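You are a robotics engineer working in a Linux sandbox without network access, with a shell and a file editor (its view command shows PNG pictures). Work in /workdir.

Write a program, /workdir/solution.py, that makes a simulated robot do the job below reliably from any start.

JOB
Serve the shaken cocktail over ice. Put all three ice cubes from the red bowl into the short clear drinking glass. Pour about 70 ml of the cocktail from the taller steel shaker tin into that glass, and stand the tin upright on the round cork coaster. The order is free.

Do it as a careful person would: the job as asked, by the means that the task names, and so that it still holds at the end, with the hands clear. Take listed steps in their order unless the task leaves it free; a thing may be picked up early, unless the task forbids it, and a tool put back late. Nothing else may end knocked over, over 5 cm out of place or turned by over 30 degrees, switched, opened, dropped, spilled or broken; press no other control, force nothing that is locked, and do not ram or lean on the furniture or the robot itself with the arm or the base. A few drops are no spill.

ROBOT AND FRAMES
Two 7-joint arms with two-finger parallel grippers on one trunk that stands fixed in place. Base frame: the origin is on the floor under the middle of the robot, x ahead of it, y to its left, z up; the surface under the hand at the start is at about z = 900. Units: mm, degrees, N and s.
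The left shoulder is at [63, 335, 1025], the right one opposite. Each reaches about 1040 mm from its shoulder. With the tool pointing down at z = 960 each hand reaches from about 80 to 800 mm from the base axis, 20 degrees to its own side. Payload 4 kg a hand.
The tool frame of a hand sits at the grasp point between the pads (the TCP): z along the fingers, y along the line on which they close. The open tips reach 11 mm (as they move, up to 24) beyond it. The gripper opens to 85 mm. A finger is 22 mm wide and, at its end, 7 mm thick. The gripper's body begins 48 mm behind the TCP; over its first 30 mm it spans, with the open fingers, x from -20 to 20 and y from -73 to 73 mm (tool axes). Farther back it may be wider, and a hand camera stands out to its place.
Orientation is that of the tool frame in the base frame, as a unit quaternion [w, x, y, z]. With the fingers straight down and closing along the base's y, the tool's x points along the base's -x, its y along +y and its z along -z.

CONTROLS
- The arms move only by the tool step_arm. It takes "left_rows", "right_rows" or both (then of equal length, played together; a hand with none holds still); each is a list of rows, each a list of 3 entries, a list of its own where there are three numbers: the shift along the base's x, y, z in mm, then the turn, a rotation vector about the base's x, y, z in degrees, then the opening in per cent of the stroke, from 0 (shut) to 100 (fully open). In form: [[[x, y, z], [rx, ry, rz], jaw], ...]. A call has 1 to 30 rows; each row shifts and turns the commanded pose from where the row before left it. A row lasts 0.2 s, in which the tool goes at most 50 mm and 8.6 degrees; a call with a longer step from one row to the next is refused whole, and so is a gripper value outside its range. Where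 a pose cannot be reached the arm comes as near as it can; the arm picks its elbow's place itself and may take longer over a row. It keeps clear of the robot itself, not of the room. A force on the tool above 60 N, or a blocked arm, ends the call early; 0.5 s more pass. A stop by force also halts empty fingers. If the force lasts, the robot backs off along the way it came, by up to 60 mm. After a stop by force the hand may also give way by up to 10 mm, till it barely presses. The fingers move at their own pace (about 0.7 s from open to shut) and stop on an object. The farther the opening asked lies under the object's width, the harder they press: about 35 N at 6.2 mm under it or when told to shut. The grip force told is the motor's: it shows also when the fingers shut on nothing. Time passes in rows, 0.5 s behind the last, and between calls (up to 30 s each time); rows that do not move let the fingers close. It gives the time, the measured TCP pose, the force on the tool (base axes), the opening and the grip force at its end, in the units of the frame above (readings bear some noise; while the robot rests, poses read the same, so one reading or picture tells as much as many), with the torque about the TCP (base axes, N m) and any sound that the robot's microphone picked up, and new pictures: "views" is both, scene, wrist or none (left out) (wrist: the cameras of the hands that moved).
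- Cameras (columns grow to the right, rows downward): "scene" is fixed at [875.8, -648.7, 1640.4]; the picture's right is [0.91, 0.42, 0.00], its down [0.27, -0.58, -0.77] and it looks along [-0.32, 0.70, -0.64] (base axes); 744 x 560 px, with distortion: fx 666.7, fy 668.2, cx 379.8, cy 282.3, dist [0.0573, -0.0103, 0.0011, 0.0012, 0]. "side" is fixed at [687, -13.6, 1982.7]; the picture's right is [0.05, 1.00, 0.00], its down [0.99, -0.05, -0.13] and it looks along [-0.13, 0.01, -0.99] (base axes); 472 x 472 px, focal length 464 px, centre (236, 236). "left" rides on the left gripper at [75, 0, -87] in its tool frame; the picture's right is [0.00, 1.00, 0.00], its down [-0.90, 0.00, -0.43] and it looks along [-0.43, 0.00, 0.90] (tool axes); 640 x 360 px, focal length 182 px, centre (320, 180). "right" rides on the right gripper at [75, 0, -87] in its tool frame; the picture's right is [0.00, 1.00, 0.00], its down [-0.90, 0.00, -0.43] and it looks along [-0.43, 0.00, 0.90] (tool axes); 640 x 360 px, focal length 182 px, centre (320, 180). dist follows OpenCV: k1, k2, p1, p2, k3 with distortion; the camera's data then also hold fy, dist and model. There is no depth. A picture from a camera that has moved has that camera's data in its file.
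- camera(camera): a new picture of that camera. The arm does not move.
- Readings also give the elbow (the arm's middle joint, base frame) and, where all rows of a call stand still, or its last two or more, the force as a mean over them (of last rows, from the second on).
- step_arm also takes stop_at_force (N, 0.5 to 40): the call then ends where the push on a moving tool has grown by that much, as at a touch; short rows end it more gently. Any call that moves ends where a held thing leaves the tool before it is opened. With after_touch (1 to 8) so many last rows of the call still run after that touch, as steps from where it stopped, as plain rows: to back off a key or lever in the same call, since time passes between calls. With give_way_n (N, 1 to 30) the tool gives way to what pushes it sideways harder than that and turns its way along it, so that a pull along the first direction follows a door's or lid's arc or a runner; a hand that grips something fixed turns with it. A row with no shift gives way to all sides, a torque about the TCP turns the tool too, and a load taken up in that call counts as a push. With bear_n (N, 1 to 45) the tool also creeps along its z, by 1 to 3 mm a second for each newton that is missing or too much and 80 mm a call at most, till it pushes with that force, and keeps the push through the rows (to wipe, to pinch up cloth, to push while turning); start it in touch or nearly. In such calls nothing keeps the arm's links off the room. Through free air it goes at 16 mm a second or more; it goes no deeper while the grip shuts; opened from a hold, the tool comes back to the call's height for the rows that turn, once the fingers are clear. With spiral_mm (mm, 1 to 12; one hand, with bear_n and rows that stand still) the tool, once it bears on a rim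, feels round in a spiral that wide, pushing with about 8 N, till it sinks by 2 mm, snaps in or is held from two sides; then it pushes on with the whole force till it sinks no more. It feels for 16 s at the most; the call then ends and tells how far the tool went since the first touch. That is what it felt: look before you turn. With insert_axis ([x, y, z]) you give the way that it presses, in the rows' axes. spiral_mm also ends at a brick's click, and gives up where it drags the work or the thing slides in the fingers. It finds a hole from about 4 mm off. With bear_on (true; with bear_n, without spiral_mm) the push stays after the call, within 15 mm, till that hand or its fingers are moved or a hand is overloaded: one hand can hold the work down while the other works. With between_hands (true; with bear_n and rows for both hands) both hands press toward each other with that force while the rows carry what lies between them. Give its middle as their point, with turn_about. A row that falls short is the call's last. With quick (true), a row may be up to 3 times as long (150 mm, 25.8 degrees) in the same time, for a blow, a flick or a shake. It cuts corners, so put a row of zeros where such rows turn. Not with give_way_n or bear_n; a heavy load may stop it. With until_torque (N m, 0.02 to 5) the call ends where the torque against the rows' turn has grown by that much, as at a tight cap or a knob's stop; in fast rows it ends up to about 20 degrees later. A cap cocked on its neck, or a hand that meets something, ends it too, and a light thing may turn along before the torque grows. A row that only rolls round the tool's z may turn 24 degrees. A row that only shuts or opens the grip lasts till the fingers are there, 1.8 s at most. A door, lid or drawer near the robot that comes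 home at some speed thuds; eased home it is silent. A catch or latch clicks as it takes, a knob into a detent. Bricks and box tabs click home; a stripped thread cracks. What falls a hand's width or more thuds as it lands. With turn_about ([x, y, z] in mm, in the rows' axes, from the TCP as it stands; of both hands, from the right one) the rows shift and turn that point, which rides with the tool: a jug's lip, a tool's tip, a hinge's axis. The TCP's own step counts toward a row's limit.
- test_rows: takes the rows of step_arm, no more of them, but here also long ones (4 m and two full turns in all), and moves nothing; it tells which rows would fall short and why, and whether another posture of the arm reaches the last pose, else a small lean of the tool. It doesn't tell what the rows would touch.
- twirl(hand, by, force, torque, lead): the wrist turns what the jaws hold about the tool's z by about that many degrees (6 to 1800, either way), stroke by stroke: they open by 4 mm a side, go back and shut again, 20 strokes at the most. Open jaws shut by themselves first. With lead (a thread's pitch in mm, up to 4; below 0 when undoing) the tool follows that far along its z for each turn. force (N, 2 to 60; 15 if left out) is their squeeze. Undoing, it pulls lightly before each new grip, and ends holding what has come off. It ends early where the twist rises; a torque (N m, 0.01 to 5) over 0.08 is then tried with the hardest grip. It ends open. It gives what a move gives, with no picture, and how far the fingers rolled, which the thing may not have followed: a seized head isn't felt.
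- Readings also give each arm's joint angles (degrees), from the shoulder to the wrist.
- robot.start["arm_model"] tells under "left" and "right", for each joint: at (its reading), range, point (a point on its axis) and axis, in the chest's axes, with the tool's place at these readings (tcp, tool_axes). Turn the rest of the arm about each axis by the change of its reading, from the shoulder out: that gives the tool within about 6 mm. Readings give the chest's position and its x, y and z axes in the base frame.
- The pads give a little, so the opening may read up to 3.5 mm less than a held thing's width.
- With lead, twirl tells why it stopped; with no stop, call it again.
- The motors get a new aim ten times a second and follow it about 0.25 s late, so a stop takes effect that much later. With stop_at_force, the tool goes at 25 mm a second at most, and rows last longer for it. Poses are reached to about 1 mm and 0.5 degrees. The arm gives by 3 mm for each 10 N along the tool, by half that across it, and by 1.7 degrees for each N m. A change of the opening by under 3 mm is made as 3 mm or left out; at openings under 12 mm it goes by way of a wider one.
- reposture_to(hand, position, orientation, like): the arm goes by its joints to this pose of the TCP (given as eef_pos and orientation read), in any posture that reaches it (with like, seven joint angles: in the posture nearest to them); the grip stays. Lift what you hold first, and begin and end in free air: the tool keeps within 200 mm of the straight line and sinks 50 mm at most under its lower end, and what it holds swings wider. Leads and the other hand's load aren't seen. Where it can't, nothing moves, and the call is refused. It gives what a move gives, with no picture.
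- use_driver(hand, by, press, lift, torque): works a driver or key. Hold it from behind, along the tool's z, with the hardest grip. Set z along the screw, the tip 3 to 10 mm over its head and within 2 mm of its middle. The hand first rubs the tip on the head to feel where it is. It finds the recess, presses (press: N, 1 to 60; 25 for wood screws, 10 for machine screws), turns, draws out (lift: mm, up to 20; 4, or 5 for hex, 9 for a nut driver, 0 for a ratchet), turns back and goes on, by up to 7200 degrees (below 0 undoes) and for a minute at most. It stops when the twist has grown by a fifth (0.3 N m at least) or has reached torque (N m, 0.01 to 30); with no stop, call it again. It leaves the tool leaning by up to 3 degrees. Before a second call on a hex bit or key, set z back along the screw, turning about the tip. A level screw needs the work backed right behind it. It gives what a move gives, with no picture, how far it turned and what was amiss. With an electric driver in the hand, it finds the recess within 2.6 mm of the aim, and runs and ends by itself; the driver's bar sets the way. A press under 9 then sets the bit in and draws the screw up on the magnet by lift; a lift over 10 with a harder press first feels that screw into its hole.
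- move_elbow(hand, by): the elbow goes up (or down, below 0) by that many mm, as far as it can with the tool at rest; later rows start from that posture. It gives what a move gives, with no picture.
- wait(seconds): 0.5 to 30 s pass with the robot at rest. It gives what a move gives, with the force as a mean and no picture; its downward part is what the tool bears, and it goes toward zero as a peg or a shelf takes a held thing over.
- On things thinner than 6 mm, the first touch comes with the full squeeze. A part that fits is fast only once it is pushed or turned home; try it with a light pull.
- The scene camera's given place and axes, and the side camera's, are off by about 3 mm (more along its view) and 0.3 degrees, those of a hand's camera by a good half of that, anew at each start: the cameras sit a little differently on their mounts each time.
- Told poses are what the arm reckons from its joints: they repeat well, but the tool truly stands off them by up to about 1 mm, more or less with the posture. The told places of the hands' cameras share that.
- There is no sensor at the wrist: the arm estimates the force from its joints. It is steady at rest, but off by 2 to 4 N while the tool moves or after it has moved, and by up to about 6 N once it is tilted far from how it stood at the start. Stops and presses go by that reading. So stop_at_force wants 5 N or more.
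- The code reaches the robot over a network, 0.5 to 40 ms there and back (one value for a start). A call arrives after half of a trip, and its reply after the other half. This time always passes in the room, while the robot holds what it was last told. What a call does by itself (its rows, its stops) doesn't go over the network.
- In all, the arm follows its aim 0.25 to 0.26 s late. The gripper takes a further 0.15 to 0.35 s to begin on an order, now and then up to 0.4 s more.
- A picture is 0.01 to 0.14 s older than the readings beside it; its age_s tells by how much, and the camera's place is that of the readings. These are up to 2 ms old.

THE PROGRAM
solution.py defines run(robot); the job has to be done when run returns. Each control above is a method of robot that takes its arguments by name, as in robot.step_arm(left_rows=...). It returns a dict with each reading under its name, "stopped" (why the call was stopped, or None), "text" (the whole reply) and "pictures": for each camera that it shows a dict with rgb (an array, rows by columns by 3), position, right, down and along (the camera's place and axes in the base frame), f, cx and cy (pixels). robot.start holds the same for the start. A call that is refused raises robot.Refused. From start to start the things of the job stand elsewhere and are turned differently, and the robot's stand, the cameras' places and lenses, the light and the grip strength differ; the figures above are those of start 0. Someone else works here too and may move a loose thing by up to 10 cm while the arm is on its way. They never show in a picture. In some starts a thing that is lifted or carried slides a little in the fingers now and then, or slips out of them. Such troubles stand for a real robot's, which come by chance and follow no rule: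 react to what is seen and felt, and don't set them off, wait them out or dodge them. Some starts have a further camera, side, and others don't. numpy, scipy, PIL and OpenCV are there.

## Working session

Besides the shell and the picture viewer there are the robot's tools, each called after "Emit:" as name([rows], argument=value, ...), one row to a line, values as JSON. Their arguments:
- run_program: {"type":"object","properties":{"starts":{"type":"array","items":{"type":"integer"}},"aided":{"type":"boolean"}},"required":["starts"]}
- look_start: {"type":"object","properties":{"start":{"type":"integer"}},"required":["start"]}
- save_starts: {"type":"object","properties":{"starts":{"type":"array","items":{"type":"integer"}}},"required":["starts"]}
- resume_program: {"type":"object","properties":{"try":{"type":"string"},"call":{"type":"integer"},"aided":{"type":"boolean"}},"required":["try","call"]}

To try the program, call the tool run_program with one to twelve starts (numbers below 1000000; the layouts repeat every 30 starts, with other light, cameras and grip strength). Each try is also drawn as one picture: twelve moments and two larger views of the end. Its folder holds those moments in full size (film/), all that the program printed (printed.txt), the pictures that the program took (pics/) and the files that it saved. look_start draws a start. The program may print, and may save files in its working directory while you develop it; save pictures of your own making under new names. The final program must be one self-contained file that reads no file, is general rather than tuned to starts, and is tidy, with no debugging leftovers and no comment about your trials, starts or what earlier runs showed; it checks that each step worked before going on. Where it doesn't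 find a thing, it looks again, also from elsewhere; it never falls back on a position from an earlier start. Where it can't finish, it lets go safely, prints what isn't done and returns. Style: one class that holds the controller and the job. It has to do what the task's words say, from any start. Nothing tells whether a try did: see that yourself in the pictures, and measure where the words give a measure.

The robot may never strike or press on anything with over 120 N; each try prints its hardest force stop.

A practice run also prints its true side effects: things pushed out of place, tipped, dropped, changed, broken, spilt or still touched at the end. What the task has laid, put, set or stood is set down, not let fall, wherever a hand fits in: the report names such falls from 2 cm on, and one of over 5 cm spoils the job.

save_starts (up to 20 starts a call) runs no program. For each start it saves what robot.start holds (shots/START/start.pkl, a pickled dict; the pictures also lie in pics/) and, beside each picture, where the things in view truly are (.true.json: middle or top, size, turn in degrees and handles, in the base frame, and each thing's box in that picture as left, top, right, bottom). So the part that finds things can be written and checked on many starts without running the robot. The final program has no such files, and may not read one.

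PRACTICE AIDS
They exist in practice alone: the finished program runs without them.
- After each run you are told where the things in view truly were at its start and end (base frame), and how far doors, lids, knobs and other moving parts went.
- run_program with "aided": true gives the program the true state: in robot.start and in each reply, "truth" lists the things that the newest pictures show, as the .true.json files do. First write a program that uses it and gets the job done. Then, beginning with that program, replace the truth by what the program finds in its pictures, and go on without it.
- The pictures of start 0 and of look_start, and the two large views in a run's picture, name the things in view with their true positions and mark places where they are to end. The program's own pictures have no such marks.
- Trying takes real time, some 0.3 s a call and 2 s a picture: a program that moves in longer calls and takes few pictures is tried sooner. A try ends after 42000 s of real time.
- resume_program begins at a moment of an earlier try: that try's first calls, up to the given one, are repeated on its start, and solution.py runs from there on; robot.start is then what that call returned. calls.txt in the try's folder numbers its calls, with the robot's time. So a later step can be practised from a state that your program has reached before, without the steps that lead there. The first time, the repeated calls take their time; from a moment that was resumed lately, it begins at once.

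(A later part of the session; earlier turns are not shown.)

```bash
cd /workdir; sed -n 790,1130p dev/main.py; cat dev/ed.py dev/build.sh dev/tail.py
```

```text
    def calm_level(self, rim):
        levels = []
        for pause in (1.5, 0.5, 0.5):
            self.wait(pause)
            levels.append(drink_level(self.look("right")[0], rim, self.poured + 30))
        return np.median(levels)

    # Standing the tin down

    def stand_route(self, place, foot, heading, way):
        """Poses to hold the tin over a place, to stand it there, and to leave it."""
        down = frame([*place, foot], heading) @ self.grip
        return [moved(down, (CARRY - foot) * UP), *passage(down, heading, way)[::-1]]

    def plan_stand(self, place, foot):
        away, options = unit(place - self.places["glass"]), []
        for heading, way, aside in itertools.product(range(-60, 95, 5), PASSAGES, (0, 8)):
            merit = 3 * (way == "low") - 0.03 * abs(heading - 10) - 0.6 * aside
            options.append((self.stand_route(place + aside * away, foot, heading, way), merit, (aside * away, heading, way)))
        return self.rank("left", options, ["glass", "bowl"])[0]

    def park_tin(self):
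        """Stands the tin back where it was taken from."""
        plan = self.plan_stand(self.spare_place, TABLE)
        aside, *manner = plan.label
        self.travel("left", plan.route[0], speed=120, turn=25)
        self.check_grip()
        self.touch_down(self.stand_route(self.spare_place + aside, TABLE, *manner)[1])
        self.leave_tin(TABLE, *manner)

    def touch_down(self, down):
        self.travel("left", moved(down, 14 * UP), speed=60)
        if not self.move("left", moved(down, -14 * UP), speed=10, stop_at_force=6):
            raise RuntimeError("the tin met nothing to stand on")

    def leave_tin(self, foot, heading, way):
        self.places["tin"], self.tin_foot, self.grip = self.tin_pose()[:2, 3], foot, None
        self.set_fingers("left", 85)
        route = passage(self.pose("left"), heading, way)
        self.travel("left", *route[-2::-1], speed=60)

    def overlook_options(self, place, blockers):
        """Poses from which the right hand's camera sees a place past the blocking balls."""
        poses = [frame(np.array([*place, height]) - back * ahead(heading), heading, pitch)
                 for heading, pitch, back, height in itertools.product(range(0, 125, 15), (25, 40, 55), (150, 230, 310, 400), (1130, 1200, 1280))
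                 if np.degrees(np.arctan2(height + 100 - TABLE, back + 30)) > pitch - 5]
        for pose in [*poses, frame(*LOOKOUTS["right"][0])]:
            ray = np.linspace(carried(pose, CAMERA), [*place, TABLE], 20)[:15]
            view_room = (cdist(ray, blockers[:, :3]) - blockers[:, 3]).min()
            yield [pose], -0.04 * np.linalg.norm(ray[0] - [*place, TABLE]) + 0.3 * min(view_room - 25, 0), None

    def coaster_view(self):
        """The right hand's view without the tin and the left hand."""
        balls, corners = self.swept("left"), np.array(list(itertools.product((-0.7, 0.7), repeat=3)))
        hand = [ball[:3] + ball[3] * corners for ball in balls[apart(balls, self.pose("left")[:, 3]) < 160]]
        return hide(self.look("right")[0], self.bodies()[0], *hand)

    def put_on_coaster(self):
        if self.grip is None:
            self.rest("left")
            self.repeat(self.take_tin, "take the tin")
        coaster = self.places["coaster"]
        plan = self.plan_stand(coaster, COASTER_TOP)
        (aside, *manner), coming = plan.label, self.swept("left", *plan.route)
        blockers = np.vstack([self.limb("left", plan.route[1][None])[0], [(*self.places["glass"], z, 25) for z in (TABLE + 40, TABLE + 90)]])
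        options = [(route, merit - crowding(self.leeway("right", route * 2, (), coming)), label)
                   for route, merit, label in self.overlook_options(coaster, blockers)]
        self.travel("right", *self.rank("right", options, ["bowl", "glass"], self.swept("left"))[0].route)
        self.travel("left", plan.route[0], speed=120, turn=25)
        self.check_grip()
        uncovered = self.coaster_view()
        if not self.confirm("coaster", [uncovered], within=12):
            return self.start_over("coaster")
        coaster = self.places["coaster"] = (coaster + self.places["coaster"]) / 2
        above, down = self.stand_route(coaster + aside, COASTER_TOP, *manner)[:2]
        self.travel("left", above, moved(down, 35 * UP), speed=80)
        self.check_grip()
        only_shaded = self.doubted is not None and apart(coaster, self.doubted) < 7  # the tin's shadow can hide the speckles
        stayed = only_shaded or same_cork(uncovered, self.coaster_view(), coaster)
        if stayed:
            self.touch_down(self.stand_route(coaster + aside, COASTER_TOP, *manner)[1])
            stayed = only_shaded or same_cork(uncovered, self.coaster_view(), coaster)
        if not stayed:
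            self.doubted = coaster
            return self.start_over("coaster", ("left", above))
        self.leave_tin(COASTER_TOP, *manner)
        self.confirm("tin", self.look("left"))
        self.on_coaster = not self.unseen and apart(self.places["tin"], coaster) < 14
        self.rest("left")
        return self.on_coaster or self.start_over("tin")

    # The ice

    def drop_route(self, heading, pitch):
        """Poses to see the glass from, to hover over it, and to let go with the fingertips just inside its mouth."""
        depth, shift = np.interp(pitch, [30, 50, 70], [2, 7, 14]), np.interp(pitch, [30, 70], [8, 0])
        release = frame(np.array([*self.places["glass"], GLASS_RIM - depth]) + shift * ahead(heading), heading, pitch, point=(22, 0, 0))
        back = np.interp(pitch, [30, 70], [125, 70])
        return [moved(release, 55 * UP - back * ahead(heading)), moved(release, 45 * UP), release]

    def plan_drop(self):
        opening, self.opening["right"] = self.opening["right"], 40
        left_arm, plans = self.limb("left", frame(*STOWED)[None])[0], []
        for heading, pitch in itertools.product(range(-30, 100, 10), range(30, 95, 5)):
            route = self.drop_route(heading, pitch)
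            plans += self.rank("right", [(route, 0.15 * pitch - 0.03 * abs(heading - 30), (heading, pitch))], ["tin"], left_arm, route[0])
        self.opening["right"] = opening
        return max(plans, key=lambda plan: plan.score)

    def coaster_is_in_the_way(self):
        """Whether a tin on the coaster would leave the hand too little room to put ice into the glass."""
        self.places["tin"] = self.places["coaster"]
        room = self.plan_drop().room
        self.places["tin"] = self.spare_place
        return room < 20 and self.plan_drop().room > room

    def overview(self):
        """Views of the counter with the arms at rest, always from the same places."""
        self.rest("right")
        self.set_fingers("right", 85)
        self.reposture("right", frame(*LOOKOUTS["right"][0]))
        return self.look("scene", "side", "left", "right")

    def serve_ice(self):
        views = self.look("left")
        self.travel("left", frame(*STOWED))
        latest, misses, any_lost = self.overview(), [], False
        self.map_low_things(views + latest)
        for _ in range(20):
            if not any_lost:
                tidy, bodies = latest, self.bodies()
            cubes = self.cubes_in_bowl()
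            if any_lost and not (cubes and cubes[0][3] > FAINT):
                cubes = self.stray_cube(tidy, latest, bodies + self.bodies(), misses) or cubes
            glass, gripped = self.places["glass"], cubes and self.grip_cube(cubes, misses)
            released = gripped and self.deliver_cube()
            before, latest = latest, self.overview()
            if released or gripped and apart(glass, self.places["glass"]) < 7 and glass_change(before, latest, glass) > 1.15:
                self.served, misses = self.served + 1, []
            elif gripped:
                any_lost = True
            if self.served == CUBES or len(misses) > 11:
                return

    def map_low_things(self, views):
        views = [hide(view, *self.bodies()) for view in views]
        taken = cv2.morphologyEx((clutter(views, self.counter) > 0.2).astype(np.uint8), cv2.MORPH_CLOSE, np.ones((5, 5), np.uint8))
        places = self.counter[::3, ::3][taken[::3, ::3] > 0]
        places = places[(apart(places, self.places["bowl"]) > 110) & (places[:, 0] > 400) & (apart(places, self.shoulder["right"]) < 1000)]
        self.low = np.array([(x, y, z, 10) for x, y, _ in places for z in (TABLE + 20, TABLE + 50)]).reshape(-1, 4)

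    def peek(self, place, bearings):
        """Views of a place on the counter from several sides."""
        views = []
        for bearing in bearings:
            options = []
            for heading, pitch, (away, height) in itertools.product(range(-45, 91, 45), (90, 70, 50, 30), ((95, 1120), (110, 1170), (130, 1260))):
                eye = np.array([*place, height]) + away * ahead(bearing)
                pose = frame(eye, heading, pitch, point=CAMERA)
                forward, _, up = unit(np.array([*place, TABLE + CUBE_HEIGHT]) - eye) @ pose[:3, :3]
                if -28 < np.degrees(np.arctan2(up, forward)) < 8:
                    options.append(([pose], -0.25 * (height - 1120) - 0.1 * abs(pitch - 90) - 0.05 * abs(heading), None))
            choice = self.rank("right", options, SHAPES, self.swept("left"))[0]
            if choice.room > 10:
                self.move("right", *choice.route)
                views += self.look("right")
        return views

    def cubes_in_bowl(self):
        """The likeliest cube in the bowl, however faint, and the others that show clearly."""
        self.opening["right"] = 85
        for _ in range(3):
            views = self.peek(self.places["bowl"], (90, 180, -90))
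            self.unseen = not views
            if views and self.confirm("bowl", views):
                best, *others = find_cubes(views, self.places["bowl"], 46, CUBES - self.served, BOWL_FLOOR)
                return [best, *(cube for cube in others if cube[3] > FAINT)]
            self.start_over("bowl")
        return []

    def stray_cube(self, befores, views, bodies, misses):
        """A cube that has come to lie on the counter between two overviews, if there is one."""
        plane = grid(*COUNTER, 3.0, TABLE + 12)
        scores = novelty(befores, views, plane, bodies)
        for miss, _, _ in misses:
            scores[apart(plane, miss) < 35] *= 0.95
        for _ in range(4):
            score, place = peak(scores, plane)
            if score < 1.3:
                break
            views = self.peek(place, (90, 180, -90, 0))
            fits = [find_cubes(views, place, 16, 1, TABLE, top)[0] for top in (UPRIGHT, LYING) if views]
            if fits and max(fit[3] for fit in fits) > 0.035:
                return [max(fits, key=lambda fit: fit[3])]
            scores[apart(plane, place) < 35] = 0
        return []

    def in_bowl(self, cube):
        return apart(cube, self.places["bowl"]) < 70

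    def pick_options(self, cube, cubes, misses):
        """Ways to grip a cube, better where they leave room to the bowl and to the other cubes."""
        in_bowl = self.in_bowl(cube)
        floor = BOWL_FLOOR if in_bowl else TABLE
        headings = [heading for heading in cube[2] % 90 + np.arange(-180, 181, 90 if in_bowl else 18) if -80 < heading < 135]
        manners = itertools.product((90, 78, 102), (0, -6, 6, -12, 12), (0, -4, 4)) if in_bowl else ((pitch, 0, 0) for pitch in (90, 72, 56, 44, 35))
        for heading, (pitch, aside, slide) in itertools.product(headings, list(manners)):
            opening = 44 + 2 * abs(aside) if in_bowl else 56
            lean = abs(np.cos(np.radians(pitch)))
            tips = np.array([*cube[:2], floor + 11 * lean]) + (slide + 10 * np.cos(np.radians(pitch))) * ahead(heading) + aside * ahead(heading + 90)
            pose = frame(tips, heading, pitch, point=(23, 0, 0))
            ends, outside = (carried(pose, points) for points in claw(opening))
            rooms = [np.maximum(bowl_radius(outside[:, 2]) - apart(outside, self.places["bowl"]), outside[:, 2] - BOWL_RIM).min()] if in_bowl else []
            for other in cubes:
                if other is not cube:
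                    offset = (ends[:, :2] - other[:2]) @ [1, 1j] * np.exp(-1j * np.radians(other[2]))
                    rooms.append(np.maximum(np.abs(offset.real), np.abs(offset.imag)).min() - CUBE_WIDTH / 2)
            askew = abs((heading - cube[2] + 45) % 90 - 45)
            failed = sum((abs(turned - heading) < 20) * (1 + (leant == pitch)) for miss, turned, leant in misses if apart(miss, cube) < 10)
            merit = (-20 * np.exp(-np.maximum(rooms, -15) / 3).sum() - 0.6 * abs(aside) - 0.8 * abs(slide) - 0.04 * abs(heading - 20)
                     - 60 * (pitch != 90) - 0.3 * abs(pitch - 90) - 0.7 * askew - 20 * failed + 100 * min(cube[3], 0.15))
            near = moved(pose, 32 * UP if in_bowl else -45 * pose[:3, 0])
            above = frame([*near[:2, 3], CARRY], heading, pitch if in_bowl else pitch - 15)
            yield [above, near, pose], merit, (cube, heading, pitch, opening)

    def brushing(self, route):
        """The cost of a route down on the counter that comes near the low things."""
        near = self.low[apart(self.low, route[-1][:, 3]) < 330]
        return crowding(self.leeway("right", route, (), near)[-1:]) if len(near) else 0.0

    def grip_cube(self, cubes, misses):
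        """Grips a cube. Its sides taper, so it holds only in upright fingers that reach right down to its foot."""
        options = sorted((option for cube in cubes for option in self.pick_options(cube, cubes, misses)), key=lambda option: -option[1])
        in_bowl, self.opening["right"] = self.in_bowl(cubes[0]), 56
        if in_bowl:
            ranked = self.rank("right", options[:30], ["glass", "tin"], self.swept("left"))
        else:
            ranked = self.rank("right", [(route, merit - self.brushing(route), label) for route, merit, label in options], SHAPES, self.swept("left"))
        choice = max(ranked, key=lambda choice: (choice.room > -3, choice.score))
        (above, near, down), (cube, heading, pitch, opening) = choice.route, choice.label
        misses.append((cube, heading, pitch))
        self.opening["right"] = opening
        if choice.room <= -3 or self.move("right", above) or in_bowl and self.has_left("bowl", self.look("right")):
            return False
        if in_bowl:
            self.move("right", near, speed=80)
        self.move("right", near, down, speed=25, stop_at_force=14)
        if gap(down, self.pose("right"))[0][2] < 9 and self.set_fingers("right", 36) < 39:
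            self.move("right", moved(down, -3 * UP), speed=25)
            self.set_fingers("right", 18)
            if self.holds_cube() and pitch != 90:
                self.slide_cube(cube)
            elif self.holds_cube():
                return True
        self.set_fingers("right", opening)
        self.move("right", moved(self.pose("right"), gap(down, near)[0]), speed=80)
        return False

    def slide_cube(self, cube):
        """Slides a gripped cube to where upright fingers can take it."""
        pose = moved(self.pose("right"), 2 * UP)
        if self.in_bowl(cube):
            self.move("right", moved(pose, [*(0.6 * (self.places["bowl"] - cube[:2])), 0]), speed=25, stop_at_force=12)
            return
        options = []
        for bearing, length in itertools.product(range(0, 360, 20), (40, 80, 120, 170, 220)):
            shift = length * ahead(bearing)
            goal = cube[:2] + shift[:2]
            beyond = apart(goal, self.shoulder["right"]) - DOWNWARD_REACH
            free = min(*(apart(goal, self.places[name]) - SHAPES[name][1] for name in SHAPES), apart(self.low, goal).min(initial=500) + 15)
            merit = -0.5 * max(beyond, 0) - 0.5 * max(65 - free, 0) - 0.5 * max(450 - goal[0], 0) - 0.02 * length
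            options.append(([moved(pose, shift)], merit - self.brushing([moved(pose, 0.25 * shift), moved(pose, shift)]), None))
        self.move("right", *self.rank("right", options, SHAPES)[0].route, speed=25, stop_at_force=14)

    def holds_cube(self):
        return self.opening["right"] < 20 and 21 < self.readings["right_grip_width"] < 36

    def carry_options(self, goal):
        """Routes to a pose, better where they pass over bare counter."""
        start = self.pose("right")
        shift = gap(start, goal)[0]
        quarters, across = between([start, goal], np.linalg.norm(shift) / 4 + 1, 180)[:-1:2], unit(np.cross(shift, UP) + 1e-6)
        for *asides, up in itertools.product(range(-150, 151, 50), range(-150, 151, 50), (0, 70)):
            route = [*(moved(pose, aside * across + up * UP) for pose, aside in zip(quarters, asides)), goal]
            path = between([start, *route], 20, 90)[:, :3, 3]
            overflown = (cdist(path[:, :2], self.low[:, :2]).min(1, initial=500) < 25).sum()
            yield route, -1.5 * overflown - 0.4 * len(path) - 0.1 * up, None

    def deliver_cube(self):
        """Carries the held cube to the glass and lets it go there; tells whether it was held till then."""
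        if not self.carry(self.lifted("right", CARRY), speed=120):
            return False
        for _ in range(5):
            plan = self.plan_drop()
            if plan.room < 0:
                raise RuntimeError("the hand has no room over the glass")
            lookout = plan.route[0]
            if not self.carry(*self.rank("right", self.carry_options(lookout), SHAPES)[0].route):
                return False
            if self.confirm("glass", self.look("right")):
                _, hover, release = self.drop_route(*plan.label)
                if not self.carry(hover):
                    return False
                fingers = carried(self.pose("right"), claw(CUBE_WIDTH)[0])
                if not self.has_left("glass", [hide(view, fingers) for view in self.look("right")]):
                    stopped, held = self.move("right", release, speed=25, stop_at_force=8), self.holds_cube()
                    if not (stopped and held):
                        self.set_fingers("right", max(self.readings["right_grip_width"], CUBE_WIDTH) + 7)
                        self.travel("right", hover, speed=80)
                        self.move("right", lookout)
                        return held
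                if not self.carry(hover, lookout):
                    return False
            self.start_over("glass")
        raise RuntimeError("couldn't bring the ice over the glass")

    def carry(self, *route, speed=180):
        """Moves the held cube; tells whether it is still held."""
        why = self.move("right", *route, speed=speed, turn=40)
        if why and self.holds_cube():
            self.wait(1.0)
            if self.holds_cube():
                raise RuntimeError(f"the right hand didn't get through: {why}")
        return self.holds_cube()

    def return_cube(self):
        above = frame([*self.places["bowl"], CARRY], 0, 90)
        self.move("right", self.lifted("right", 1130))
        self.travel("right", above)
        self.move("right", moved(above, (BOWL_FLOOR + 23 - CARRY) * UP), speed=25, stop_at_force=8)
        self.set_fingers("right", 44)


def run(robot):
    Bartender(robot).work()
P='/workdir/dev/main.py'
def sub(*pairs):
    s=open(P).read()
    for a,b in zip(pairs[::2],pairs[1::2]):
        assert s.count(a)==1,(s.count(a),a)
        s=s.replace(a,b)
    open(P,'w').write(s)
def method(name,text):
    """replace a whole def (function or method) by text"""
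    import re
    s=open(P).read()
    m=re.search(r'^( *)def '+name+r'\(.*?(?=^\1(?:def |@|# |class )|^def |^class |\Z)',s,re.S|re.M); assert m,name
    tail='\n\n' if m.group(1) else '\n\n\n'
    if m.group(1) and s[m.end():].startswith('def '): tail='\n\n\n'
    s=s[:m.start()]+(text.strip('\n')+tail if text.strip() else '')+s[m.end():]
    open(P,'w').write(s)
#!/bin/bash
cd /workdir; cat dev/main.py dev/tail.py $@ > solution.py; python -c "import ast;ast.parse(open('solution.py').read())"


# ---- development logging ----
import functools, pickle, time as _time, traceback
_LOG = open("log.txt", "w")
_STATE = {"depth": 0, "bot": None, "n": 0}
def _short(x):
    if isinstance(x, Choice): return f"Choice({x.score:.1f},room {x.room:.0f},{_short(x.label)})"
    if isinstance(x, np.ndarray):
        if x.shape == (4, 4):
            h, r, p = Rotation.from_matrix(x[:3, :3]).as_euler("ZXY", degrees=True)
            return f"<{x[0,3]:.0f},{x[1,3]:.0f},{x[2,3]:.1f} h{h:.0f} p{p:.1f} r{r:.1f}>"
        return str(np.round(x, 2).tolist()) if x.size < 9 else f"arr{x.shape}"
    if isinstance(x, dict): return "view" if "rgb" in x else str({k: _short(v) for k, v in x.items()})
    if isinstance(x, (list, tuple)): return "[" + ",".join(_short(v) for v in x[:6]) + "]"
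    if isinstance(x, (float, np.floating)): return f"{x:.2f}"
    return str(x)[:150]
def _say(text):
    bot = _STATE["bot"]
    _LOG.write(f"{bot.readings.get('time', 0):6.1f} " + " " * _STATE["depth"] + text + "\n"); _LOG.flush()
def _wrap(function, name, enter=False, method=True):
    @functools.wraps(function)
    def wrapped(*args, **options):
        shown = ",".join(_short(a) for a in args[method:]) + "".join(f",{k}={v}" for k, v in options.items())
        if enter: _say(f"{name}({shown[:120]})")
        _STATE["depth"] += 1; began = _time.process_time()
        try: result = function(*args, **options)
        finally: _STATE["depth"] -= 1
        bot, extra = _STATE["bot"], ""
        if name in ("move", "set_fingers"):
            h = args[1]; r = bot.readings
            extra = f" at {_short(bot.pose(h))} F{r[h+'_ft_force']} w{r[h+'_grip_width']} " + " ".join(str(v) for k, v in r.items() if "sound" in k and v)
            for k in [k for k in r if "sound" in k]: del r[k]
        if name in ("confirm", "has_left", "survey", "search"): extra = " " + _short(bot.places)
        spent = _time.process_time() - began
        _say((f"{name} " if enter else f"{name}({shown[:200]}) ") + f"-> {_short(result)}{extra}" + (f" cpu {spent:.1f}" if spent > 1.5 and not enter else ""))
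        return result
    return wrapped
for _n in "survey unfold search take_tin pour fill park_tin touch_down leave_tin put_on_coaster serve_ice cubes_in_bowl stray_cube grip_cube slide_cube deliver_cube let_go start_over overview return_cube".split():
    if hasattr(Bartender, _n): setattr(Bartender, _n, _wrap(getattr(Bartender, _n), _n, True))
for _n in "move set_fingers reposture confirm has_left plan_pour plan_stand plan_drop coaster_is_in_the_way".split():
    if hasattr(Bartender, _n): setattr(Bartender, _n, _wrap(getattr(Bartender, _n), _n))
for _n in "find tin_slip glass_rim drink_level find_cubes glass_change same_cork".split():
    globals()[_n] = _wrap(globals()[_n], _n, method=False)
_corr = np.corrcoef
def _telling_corr(x):
    r = _corr(x); _say(f"  cork {r[0,1]:.2f} n {len(x[0])}"); return r
np.corrcoef = _telling_corr
_peak = peak
def peak(scores, plane):
    result = _peak(scores, plane)
    caller = traceback.extract_stack(limit=2)[0].name
    if caller in ("sight", "stray_cube"): _say(f"  peak in {caller} {_short(result)}")
    return result
_look = Bartender.look
def _saving_look(self, *cameras):
    views = _look(self, *cameras); _STATE["n"] += 1
    tag = [f.name for f in traceback.extract_stack() if f.name not in ("wrapped", "_saving_look", "<listcomp>", "<genexpr>")][-1]
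    keep = [{k: v for k, v in view.items() if k not in ("tones", "edges", "clear")} for view in views]
    names = [c for c in cameras if c in self.robot.start["pictures"]]
    pickle.dump({"pictures": dict(zip(names, keep)), "places": dict(self.places), "grip": self.grip, "poured": self.poured,
                 "readings": {k: v for k, v in self.readings.items() if k not in ("pictures", "text", "arm_model")}}, open(f"{_STATE['n']:03d}_{tag}.pkl", "wb"))
    _say(f"look #{_STATE['n']} {cameras}")
    return views
Bartender.look = _saving_look
_rank = Bartender.rank
def _telling_rank(self, *args, **options):
    ranked = _rank(self, *args, **options)
    caller = traceback.extract_stack(limit=2)[0].name
    if ranked and caller in ("take_tin", "put_on_coaster", "peek", "grip_cube", "slide_cube", "deliver_cube"): _say(f"rank in {caller} {_short(ranked[0])}")
    return ranked
Bartender.rank = _telling_rank
def run(robot):
    bot = _STATE["bot"] = Bartender(robot)
    try:
        bot.work()
    finally:
        print(f"t={bot.readings['time']} poured {bot.poured:.1f} served {bot.served} coaster {bot.on_coaster} side {'side' in robot.start['pictures']}")
```

```bash
cd /workdir; cat dev/why1.py; cat dev/shifts.py; cat runs/034_start51/printed.txt | cut -c1-420 | head -50; cat dev/joints.py
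```

```text
def run(robot):
    bot = Bartender.__new__(Bartender); bot.robot = robot; bot.readings = dict(robot.start); bot.opening = {"left": 0, "right": 85}; bot.grip = TIN_GRIP
    bot.shoulder = {"left": np.array([63, 335, 1025.]), "right": np.array([63, -335, 1025.])}
    def test(*route):
        rows = bot.rows("left", route)
        print([np.round(p[:3, 3]).tolist() for p in route], "ease", round(bot.limb("left", between([bot.pose("left"), *route]))[1]), robot.test_rows(left_rows=rows)["text"])
    print(bot.readings["left_joint angles"], bot.readings["left_elbow"])
    for h in (-5, 5, 15, 25, 40):
        test(frame((805, 142, 1150), h, 20.5))
    test(frame((483, 65, 1150), 10, 20.5))
    print(bot.move("left", frame((805, 142, 1150), 40, 20.5), speed=120, turn=25), bot.readings["left_joint angles"], bot.readings["left_elbow"], bot.readings["text"][:300])
    test(frame((805, 142, 1150), 40, 20.5))
    test(frame((483, 65, 1150), 10, 20.5))
    test(frame((400, 200, 1260), 10, 20.5), frame((483, 65, 1150), 10, 20.5))
    print(bot.move("left", frame((483, 65, 1150), 10, 20.5), speed=120, turn=25), bot.readings["left_joint angles"], bot.readings["left_elbow"], bot.readings["text"][:300])
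    test(frame((483, 65, 1150), 10, 20.5))


# the program's belief is shifted, as if the thing had been moved
_DONE = {}
def _shift(self, name, tag, times=1):
    _DONE[tag] = _DONE.get(tag, 0) + 1
    if _DONE[tag] != times: return np.zeros(2)
    rng = np.random.default_rng(int(abs(self.robot.start["left_eef_pos"][1]) * 10) + len(_DONE))
    for _ in range(200):
        shift = rng.uniform(45, 100) * ahead(rng.uniform(0, 360))[:2]
        goal = self.places[name] + shift
        if goal[0] > 400 and goal[0] < 900 and goal[1] < 260 and all(apart(goal, p) > 130 for k, p in self.places.items() if k != name and not (k == "tin" and self.grip is not None)): break
    else: return np.zeros(2)
    self.places[name] = goal
    _say(f"SHIFT {tag} by {shift.round()}")
    return shift
def _before(method, name, tag, times=1):
    inner = getattr(Bartender, method)
    def outer(self, *a, **k):
        _shift(self, name, tag, times)
        return inner(self, *a, **k)
    setattr(Bartender, method, outer)
_before("take_tin", "tin", "tin")
_before("pour", "glass", "glass")
_before("put_on_coaster", "coaster", "coaster")
_before("cubes_in_bowl", "bowl", "bowl")
_before("deliver_cube", "glass", "glass2", 2)
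_grip = Bartender.grip_cube
def _shifted_grip(self, cubes, misses):
    shift = _shift(self, "bowl", "bowl2", 3)
    return _grip(self, [cube + [*shift, 0, 0] for cube in cubes], misses)
Bartender.grip_cube = _shifted_grip
_run = run
def run(robot):
    del robot.start["pictures"]["side"]
    _run(robot)
[142.5, -50.9, 89.8, 102.4, -58.0, -56.4, 94.3] [323.0, 517.1, 1295.2]
[[805.0, 142.0, 1150.0]] ease 20 every row is in reach
[[805.0, 142.0, 1150.0]] ease 36 every row is in reach
[[805.0, 142.0, 1150.0]] ease 53 every row is in reach
[[805.0, 142.0, 1150.0]] ease 70 left hand would fall short: row 1 (row 1: joint 1 at its end (1 is at the shoulder); short by 14.0 mm and 5.0 degrees; another posture of the arm reaches the last pose)
[[805.0, 142.0, 1150.0]] ease 37 left hand would fall short: row 1 (row 1: joint 1 at its end (1 is at the shoulder); short by 32.0 mm and 17.0 degrees; another posture of the arm reaches the last pose)
[[483.0, 65.0, 1150.0]] ease 40 left hand would fall short: row 1 (row 1: joint 1 at its end (1 is at the shoulder); short by 50.0 mm and 2.0 degrees; another posture of the arm reaches the last pose)
it fell short [175.4, -59.4, 96.3, 76.2, -51.7, -94.6, 89.8] [418.8, 345.9, 1243.9] time: 130.4
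left_eef_pos: [786.3, 167.2, 1150.3]
left_orientation: [-0.117, 0.804, 0.172, 0.557]
left_ft_force: [1.0, 0.0, -1.1]
left_ft_torque: [0.0, 0.48, -0.1]
left_grip_width: 80.3
left_finger_force: 39.7
left_joint angles: [175.4, -59.4, 96.3, 76.2, -51.7, -94.6, 89.8]
left_elbow: [418.8, 345.9
[[805.0, 142.0, 1150.0]] ease 37 left hand would fall short: row 1 (row 1: joint 1 at its end (1 is at the shoulder); short by 31.0 mm and 16.0 degrees; another posture of the arm reaches the last pose)
[[483.0, 65.0, 1150.0]] ease 160 left hand would fall short: row 1 (row 1: joint 1 at its end (1 is at the shoulder); short by 161.0 mm and 7.0 degrees; another posture of the arm reaches the last pose)
[[400.0, 200.0, 1260.0], [483.0, 65.0, 1150.0]] ease 131 every row is in reach
it fell short [175.4, -46.5, 95.4, 101.4, -66.6, -101.4, 72.3] [360.9, 341.7, 1318.9] time: 132.5
left_eef_pos: [633.6, 117.9, 1150.9]
left_orientation: [-0.082, 0.813, 0.124, 0.563]
left_ft_force: [3.1, -0.3, -0.8]
left_ft_torque: [0.1, 0.69, -0.08]
left_grip_width: 80.3
left_finger_force: 40.4
left_joint angles: [175.4, -46.5, 95.4, 101.4, -66.6, -101.4, 72.3]
left_elbow: [360.9, 3
[[483.0, 65.0, 1150.0]] ease 169 left hand would fall short: row 1 (row 1: joint 1 at its end (1 is at the shoulder); short by 151.0 mm and 7.0 degrees; another posture of the arm reaches the last pose)
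import sys,glob,pickle,numpy as np
for pat in sys.argv[1:]:
  for run in sorted(glob.glob(f'runs/{pat}')):
    L=[];R=[];tags=[]
    for f in sorted(glob.glob(run+'/*.pkl'))[1:]:
        r=pickle.load(open(f,'rb'))['readings']; L.append(r['left_joint angles']); R.append(r['right_joint angles']); tags.append(f.split('/')[-1])
    if not L: continue
    L=np.array(L);R=np.array(R)
    f=lambda A:' '.join(f"{int(a)}..{int(b)}" for a,b in zip(A.min(0),A.max(0)))
    print(run[5:],'L',f(L),'| R',f(R))
```

```bash
cd /workdir; grep -v "peak in\|look #" runs/033_start51/log.txt | cut -c1-230 | head -130
```

```text
   0.0 survey()
   0.0  unfold(right)
   7.3   reposture(right,<450,-200,1220.0 h25 p45.0 r0.0>) -> None
   7.3  unfold -> True
   7.3  unfold(left)
  18.0   reposture(left,<430,120,1230.0 h25 p20.0 r0.0>) -> None
  18.0  unfold -> True
  18.0  find([view,view,view,view,view],tin) -> [490.0, 68.0]
  18.0  find([view,view,view,view,view],glass) -> [642.0, 114.0]
  18.0  find([view,view,view,view,view],bowl) -> [628.0, -246.0]
  18.0  find([view,view,view,view,view],coaster) -> [814.0, 144.0] cpu 1.5
  18.0 survey -> None {'tin': '[490.0, 68.0]', 'glass': '[642.0, 114.0]', 'bowl': '[628.0, -246.0]', 'coaster': '[814.0, 144.0]'}
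  18.0 SHIFT tin by [17. 45.]
  18.0 take_tin()
  18.0  rank in take_tin Choice(2.1,room 29,[10,low])
  23.9  move(left,<446,102,1130.0 h10 p20.0 r-0.0>) -> None at <445,102,1129.6 h10 p19.9 r0.0> F[1.7, 1.2, 0.7] w85.0 
  23.9  confirm(tin,[view]) -> False {'tin': '[489.8, 66.54]', 'glass': '[642.0, 114.0]', 'bowl': '[628.0, -246.0]', 'coaster': '[814.0, 144.0]'}
  23.9  start_over(tin,[left,<446,102,1130.0 h10 p20.0 r-0.0>])
  24.7   move(left,<446,102,1130.0 h10 p20.0 r-0.0>) -> None at <446,102,1130.7 h10 p20.1 r0.0> F[1.1, 1.6, -0.3] w85.0 
  24.7  start_over -> False
  24.7 take_tin -> False
  24.7 take_tin()
  24.7  rank in take_tin Choice(-1.9,room 32,[-60,low])
  28.0  move(left,<459,120,1130.0 h-60 p20.0 r0.0>) -> None at <459,120,1129.5 h-60 p19.9 r-0.2> F[0.9, 0.1, -0.4] w85.0 
  28.0  confirm(tin,[view]) -> True {'tin': '[490.8, 66.54]', 'glass': '[642.0, 114.0]', 'bowl': '[628.0, -246.0]', 'coaster': '[814.0, 144.0]'}
  29.4  move(left,<459,120,1060.0 h-60 p20.0 r0.0>) -> None at <458,120,1059.8 h-60 p19.9 r-0.2> F[0.7, 0.5, -0.6] w85.0 
  29.4  confirm(tin,[view]) -> True {'tin': '[489.8, 66.54]', 'glass': '[642.0, 114.0]', 'bowl': '[628.0, -246.0]', 'coaster': '[814.0, 144.0]'}
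  30.8  move(left,<459,120,1060.0 h-60 p20.0 r0.0>,<461,116,978.0 h-60 p20.0 r0.0>) -> None at <461,116,977.4 h-60 p19.8 r0.3> F[0.3, 0.6, 1.6] w85.0 
  32.7  move(left,<479,85,978.0 h-60 p20.0 r0.0>,<486,73,1000.0 h-60 p20.0 r0.0>,speed=60) -> None at <487,73,1000.8 h-60 p20.1 r-0.1> F[0.4, 0.8, 0.3] w85.0 
  34.4  set_fingers(left,0) -> 80.30 at <488,73,1001.0 h-60 p20.2 r-0.1> F[-0.3, 2.4, 1.1] w80.3 
  34.4  tin_slip(view,<491,67,901.0 h-60 p0.2 r-0.1>) -> <2,0,-0.5 h-0 p-1.0 r0.0>
  36.8  move(left,<486,73,1150.0 h-60 p20.0 r0.0>,speed=100) -> None at <486,73,1149.6 h-60 p20.3 r-0.2> F[1.1, -1.1, -3.1] w80.3 
  36.8  tin_slip(view,<490,65,1049.1 h-60 p-0.7 r-0.2>) -> <-2,0,0.0 h-0 p0.5 r0.0>
  36.8 take_tin -> True
  36.8 SHIFT glass by [-43.  80.]
  36.8 pour()
  36.8  plan_pour() -> [Choice(-216.2,room -29,55),Choice(-36.7,room -5,[100,25,125,1022])] cpu 3.3
  43.4  move(right,<621,71,1150.0 h100 p25.0 r0.0>) -> None at <621,71,1150.3 h100 p25.0 r-0.2> F[0.8, 1.1, -1.9] w85.0 
  43.4  confirm(glass,[view]) -> False {'tin': '[489.8, 66.54]', 'glass': '[635.46, 113.38]', 'bowl': '[628.0, -246.0]', 'coaster': '[814.0, 144.0]'}
  43.4  start_over(glass,[right,<621,71,1150.0 h100 p25.0 r0.0>])
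  44.4   move(right,<621,71,1150.0 h100 p25.0 r0.0>) -> None at <621,71,1149.7 h100 p25.1 r-0.0> F[1.3, 1.3, -1.2] w85.0 
  44.4  start_over -> False
  44.4 pour -> False
  44.4 pour()
  44.4  plan_pour() -> [Choice(-2.7,room 46,-10),Choice(8.5,room 31,[100,25,95,1022])] cpu 1.7
  47.0  move(right,<652,20,1150.0 h100 p25.0 r0.0>) -> None at <652,20,1149.9 h100 p24.7 r-0.1> F[0.5, 1.7, -0.4] w85.0 
  47.0  confirm(glass,[view]) -> True {'tin': '[489.8, 66.54]', 'glass': '[635.46, 114.38]', 'bowl': '[628.0, -246.0]', 'coaster': '[814.0, 144.0]'}
  47.0  plan_pour() -> [Choice(-2.8,room 45,-10),Choice(12.1,room 43,[90,35,125,1022])]
  50.6  move(right,<635,-11,1150.0 h90 p35.0 r0.0>,<635,-11,1022.0 h90 p35.0 r0.0>) -> None at <636,-11,1021.8 h90 p34.9 r0.4> F[-0.6, 0.7, 1.0] w85.0 
  50.6  confirm(glass,[view]) -> True {'tin': '[489.8, 66.54]', 'glass': '[636.46, 113.38]', 'bowl': '[628.0, -246.0]', 'coaster': '[814.0, 144.0]'}
  53.6  move(left,<643,190,1150.6 h-10 p20.5 r0.0>,speed=120,turn=25) -> None at <643,189,1150.0 h-10 p20.1 r-0.0> F[1.3, 0.6, -2.4] w80.3 
  56.6  move(left,<650,226,1048.5 h-10 p20.5 r45.0>,speed=80,turn=20) -> None at <650,227,1048.1 h-10 p20.8 r45.0> F[1.0, -0.3, -2.7] w80.3 
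  56.6  tin_slip(view,<668,296,977.0 h-10 p0.3 r45.0>) -> <0,0,-0.2 h-0 p0.0 r0.0>
  56.6  confirm(glass,[view]) -> True {'tin': '[489.8, 66.54]', 'glass': '[636.46, 113.38]', 'bowl': '[628.0, -246.0]', 'coaster': '[814.0, 144.0]'}
  56.6  fill(-10)
  59.4   move(left,<649,222,1046.1 h-10 p20.5 r62.0>,speed=40,turn=10) -> None at <650,222,1046.0 h-10 p20.6 r61.9> F[1.6, 2.0, -3.4] w80.3 
  59.4   confirm(glass,[view]) -> True {'tin': '[489.8, 66.54]', 'glass': '[636.46, 113.38]', 'bowl': '[628.0, -246.0]', 'coaster': '[814.0, 144.0]'}
  59.4   glass_rim(view,[636.46, 113.38]) -> [635.96, 113.38]
  61.7   move(left,<648,220,1047.7 h-10 p20.5 r68.0>,speed=30,turn=4) -> None at <648,220,1048.0 h-10 p20.4 r68.3> F[1.6, 0.8, -2.2] w80.3 
  64.2   drink_level(view,[635.96, 113.38],75.00) -> 0.00
  65.4   move(left,<648,220,1049.8 h-10 p20.5 r70.0>,speed=30,turn=4) -> None at <648,220,1049.2 h-10 p20.1 r69.8> F[2.4, 1.1, -1.6] w80.3 
  67.9   drink_level(view,[635.96, 113.38],75.00) -> 0.00
  69.1   move(left,<648,219,1051.9 h-10 p20.5 r72.0>,speed=30,turn=4) -> None at <648,218,1052.4 h-10 p20.3 r72.0> F[0.0, 1.6, -3.8] w80.3 
  71.6   drink_level(view,[635.96, 113.38],75.00) -> 0.00
  72.8   move(left,<648,218,1053.9 h-10 p20.5 r74.0>,speed=30,turn=4) -> None at <648,218,1053.9 h-9 p19.8 r74.2> F[0.4, 0.3, -2.5] w80.3 
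  75.3   drink_level(view,[635.96, 113.38],75.00) -> 0.00
  76.4   move(left,<648,217,1055.9 h-10 p20.5 r76.0>,speed=30,turn=4) -> None at <648,218,1055.8 h-9 p19.5 r75.7> F[3.2, -0.2, -1.1] w80.3 
  79.0   drink_level(view,[635.96, 113.38],75.00) -> 3.80
  80.1   move(left,<648,216,1057.9 h-10 p20.5 r78.0>,speed=30,turn=4) -> None at <647,216,1058.2 h-12 p22.1 r78.3> F[-0.1, 1.7, -2.1] w80.3 
  82.6   drink_level(view,[635.96, 113.38],78.80) -> 29.88
  83.6   move(left,<647,215,1060.3 h-10 p20.5 r79.6>,speed=30,turn=4) -> None at <647,215,1060.1 h-9 p19.3 r79.4> F[1.2, -0.1, -3.0] w80.3 
  86.1   drink_level(view,[635.96, 113.38],104.88) -> 41.83
  87.1   move(left,<647,215,1062.0 h-10 p20.5 r80.7>,speed=30,turn=4) -> None at <647,215,1061.8 h-11 p21.5 r80.7> F[1.6, -0.1, -0.7] w80.3 
  89.6   drink_level(view,[635.96, 113.38],116.83) -> 53.78
  90.8   move(left,<648,219,1052.6 h-10 p20.5 r72.7>,speed=40,turn=15) -> None at <648,219,1052.7 h-9 p19.7 r72.8> F[0.9, 1.6, -0.9] w80.3 
  92.8   drink_level(view,[635.96, 113.38],83.78) -> 54.87
  93.8   drink_level(view,[635.96, 113.38],83.78) -> 53.78
  94.9   drink_level(view,[635.96, 113.38],83.78) -> 54.87
  97.7   move(left,<647,214,1062.8 h-10 p20.5 r81.3>,speed=30,turn=4) -> None at <647,214,1062.7 h-11 p21.1 r81.0> F[3.2, 0.9, -2.5] w80.3 
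 100.2   drink_level(view,[635.96, 113.38],129.87) -> 71.16
 101.3   move(left,<648,218,1053.2 h-10 p20.5 r73.3>,speed=40,turn=15) -> None at <649,218,1053.9 h-10 p20.4 r73.5> F[1.6, -0.4, -2.1] w80.3 
 103.4   drink_level(view,[635.96, 113.38],101.16) -> 64.26
 104.4   drink_level(view,[635.96, 113.38],101.16) -> 62.54
 105.5   drink_level(view,[635.96, 113.38],101.16) -> 65.99
 108.0   move(left,<647,214,1063.2 h-10 p20.5 r81.6>,speed=30,turn=4) -> None at <647,214,1063.0 h-10 p20.5 r81.3> F[2.5, 1.1, -0.1] w80.3 
 110.5   drink_level(view,[635.96, 113.38],139.26) -> 74.61
 111.7   move(left,<648,218,1053.5 h-10 p20.5 r73.6>,speed=40,turn=15) -> None at <648,218,1053.9 h-9 p20.3 r74.0> F[2.6, -1.4, -1.1] w80.3 
 113.7   drink_level(view,[635.96, 113.38],104.61) -> 72.89
 114.8   drink_level(view,[635.96, 113.38],104.61) -> 72.89
 115.9   drink_level(view,[635.96, 113.38],104.61) -> 72.89
 117.0   move(left,<648,221,1045.5 h-10 p20.5 r66.0>,speed=40,turn=15) -> None at <648,222,1045.5 h-10 p20.2 r65.7> F[0.3, 1.7, -1.8] w80.3 
 117.0  fill -> True
 120.5  move(left,<650,226,1048.5 h-10 p20.5 r45.0>,<643,190,1150.6 h-10 p20.5 r0.0>,speed=100,turn=25) -> None at <644,191,1151.4 h-10 p20.6 r0.2> F[3.2, 0.3, -2.2] w80.3 
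 122.0  move(right,<635,-11,1150.0 h90 p35.0 r0.0>) -> None at <635,-11,1149.9 h90 p35.1 r-0.2> F[-0.6, 0.7, -3.1] w85.0 
 122.0 pour -> True
 122.0  plan_drop() -> Choice(9.4,room 69,[30,65])
 122.0 coaster_is_in_the_way() -> False
 122.0 SHIFT coaster by [-54.  67.]
 122.0 put_on_coaster()
 122.0  plan_stand([759.94, 211.14],906.00) -> Choice(-16.8,room 12,[[0.0, 0.0],-5,level])
 122.0  rank in put_on_coaster Choice(-18.4,room 109,None)
 123.8  move(right,<700,-11,1130.0 h75 p25.0 r0.0>) -> None at <700,-10,1130.1 h76 p25.1 r0.1> F[-0.7, -0.8, -0.3] w85.0 
 125.3  move(left,<753,212,1150.8 h-5 p20.5 r0.0>,speed=120,turn=25) -> None at <753,211,1150.0 h-5 p20.5 r-0.2> F[2.0, 0.5, -0.3] w80.3 
 125.3  tin_slip(view,<760,210,1049.2 h-5 p0.0 r-0.2>) -> <0,0,0.5 h-0 p0.0 r0.0>
 125.3  confirm(coaster,[view],within=12) -> False {'tin': '[489.8, 66.54]', 'glass': '[636.46, 113.38]', 'bowl': '[628.0, -246.0]', 'coaster': '[809.94, 146.14]'}
 125.3  start_over(coaster)
 125.3  start_over -> False
 125.3 put_on_coaster -> False
 125.3 put_on_coaster()
 125.3  plan_stand([809.94, 146.14],906.00) -> Choice(-11.2,room 17,[[0.0, 0.0],40,level])
 125.3  rank in put_on_coaster Choice(-22.2,room 71,None)
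 128.3  move(right,<706,-240,1130.0 h75 p40.0 r0.0>) -> None at <706,-241,1129.8 h75 p39.7 r0.0> F[0.9, -0.2, -2.0] w85.0 
 130.3  move(left,<805,142,1150.3 h40 p20.5 r-0.0>,speed=120,turn=25) -> it fell short at <786,167,1150.4 h24 p20.6 r-0.2> F[0.7, 0.1, -1.4] w80.3 
 130.3 let_go()
 131.0  move(right,<706,-240,1130.3 h75 p39.7 r-0.0>) -> None at <706,-240,1130.0 h75 p39.7 r-0.0> F[0.8, -0.4, -2.4] w85.0 
 133.7  move(right,<450,-200,1220.0 h25 p45.0 r0.0>) -> None at <450,-200,1220.0 h25 p45.0 r-0.2> F[-1.6, -0.4, -0.5] w85.0 
 133.7  park_tin()
 133.7   plan_stand([489.8, 66.54],900.00) -> Choice(-5.4,room 19,[[-0.0, -0.0],10,low])
 136.0   move(left,<483,65,1150.3 h10 p20.5 r0.0>,speed=120,turn=25) -> it fell short at <634,118,1151.1 h17 p20.7 r-0.2> F[2.0, 0.2, 0.0] w80.3 
 137.1  move(left,<634,118,1230.0 h17 p20.7 r-0.2>) -> None at <634,119,1229.8 h17 p20.9 r-0.0> F[0.9, -0.7, -1.8] w80.3 
 139.4  move(left,<400,200,1260.0 h10 p20.0 r-0.0>) -> None at <400,200,1259.9 h10 p20.0 r-0.2> F[2.6, -0.2, -1.2] w80.3 
 139.4 let_go -> None
```

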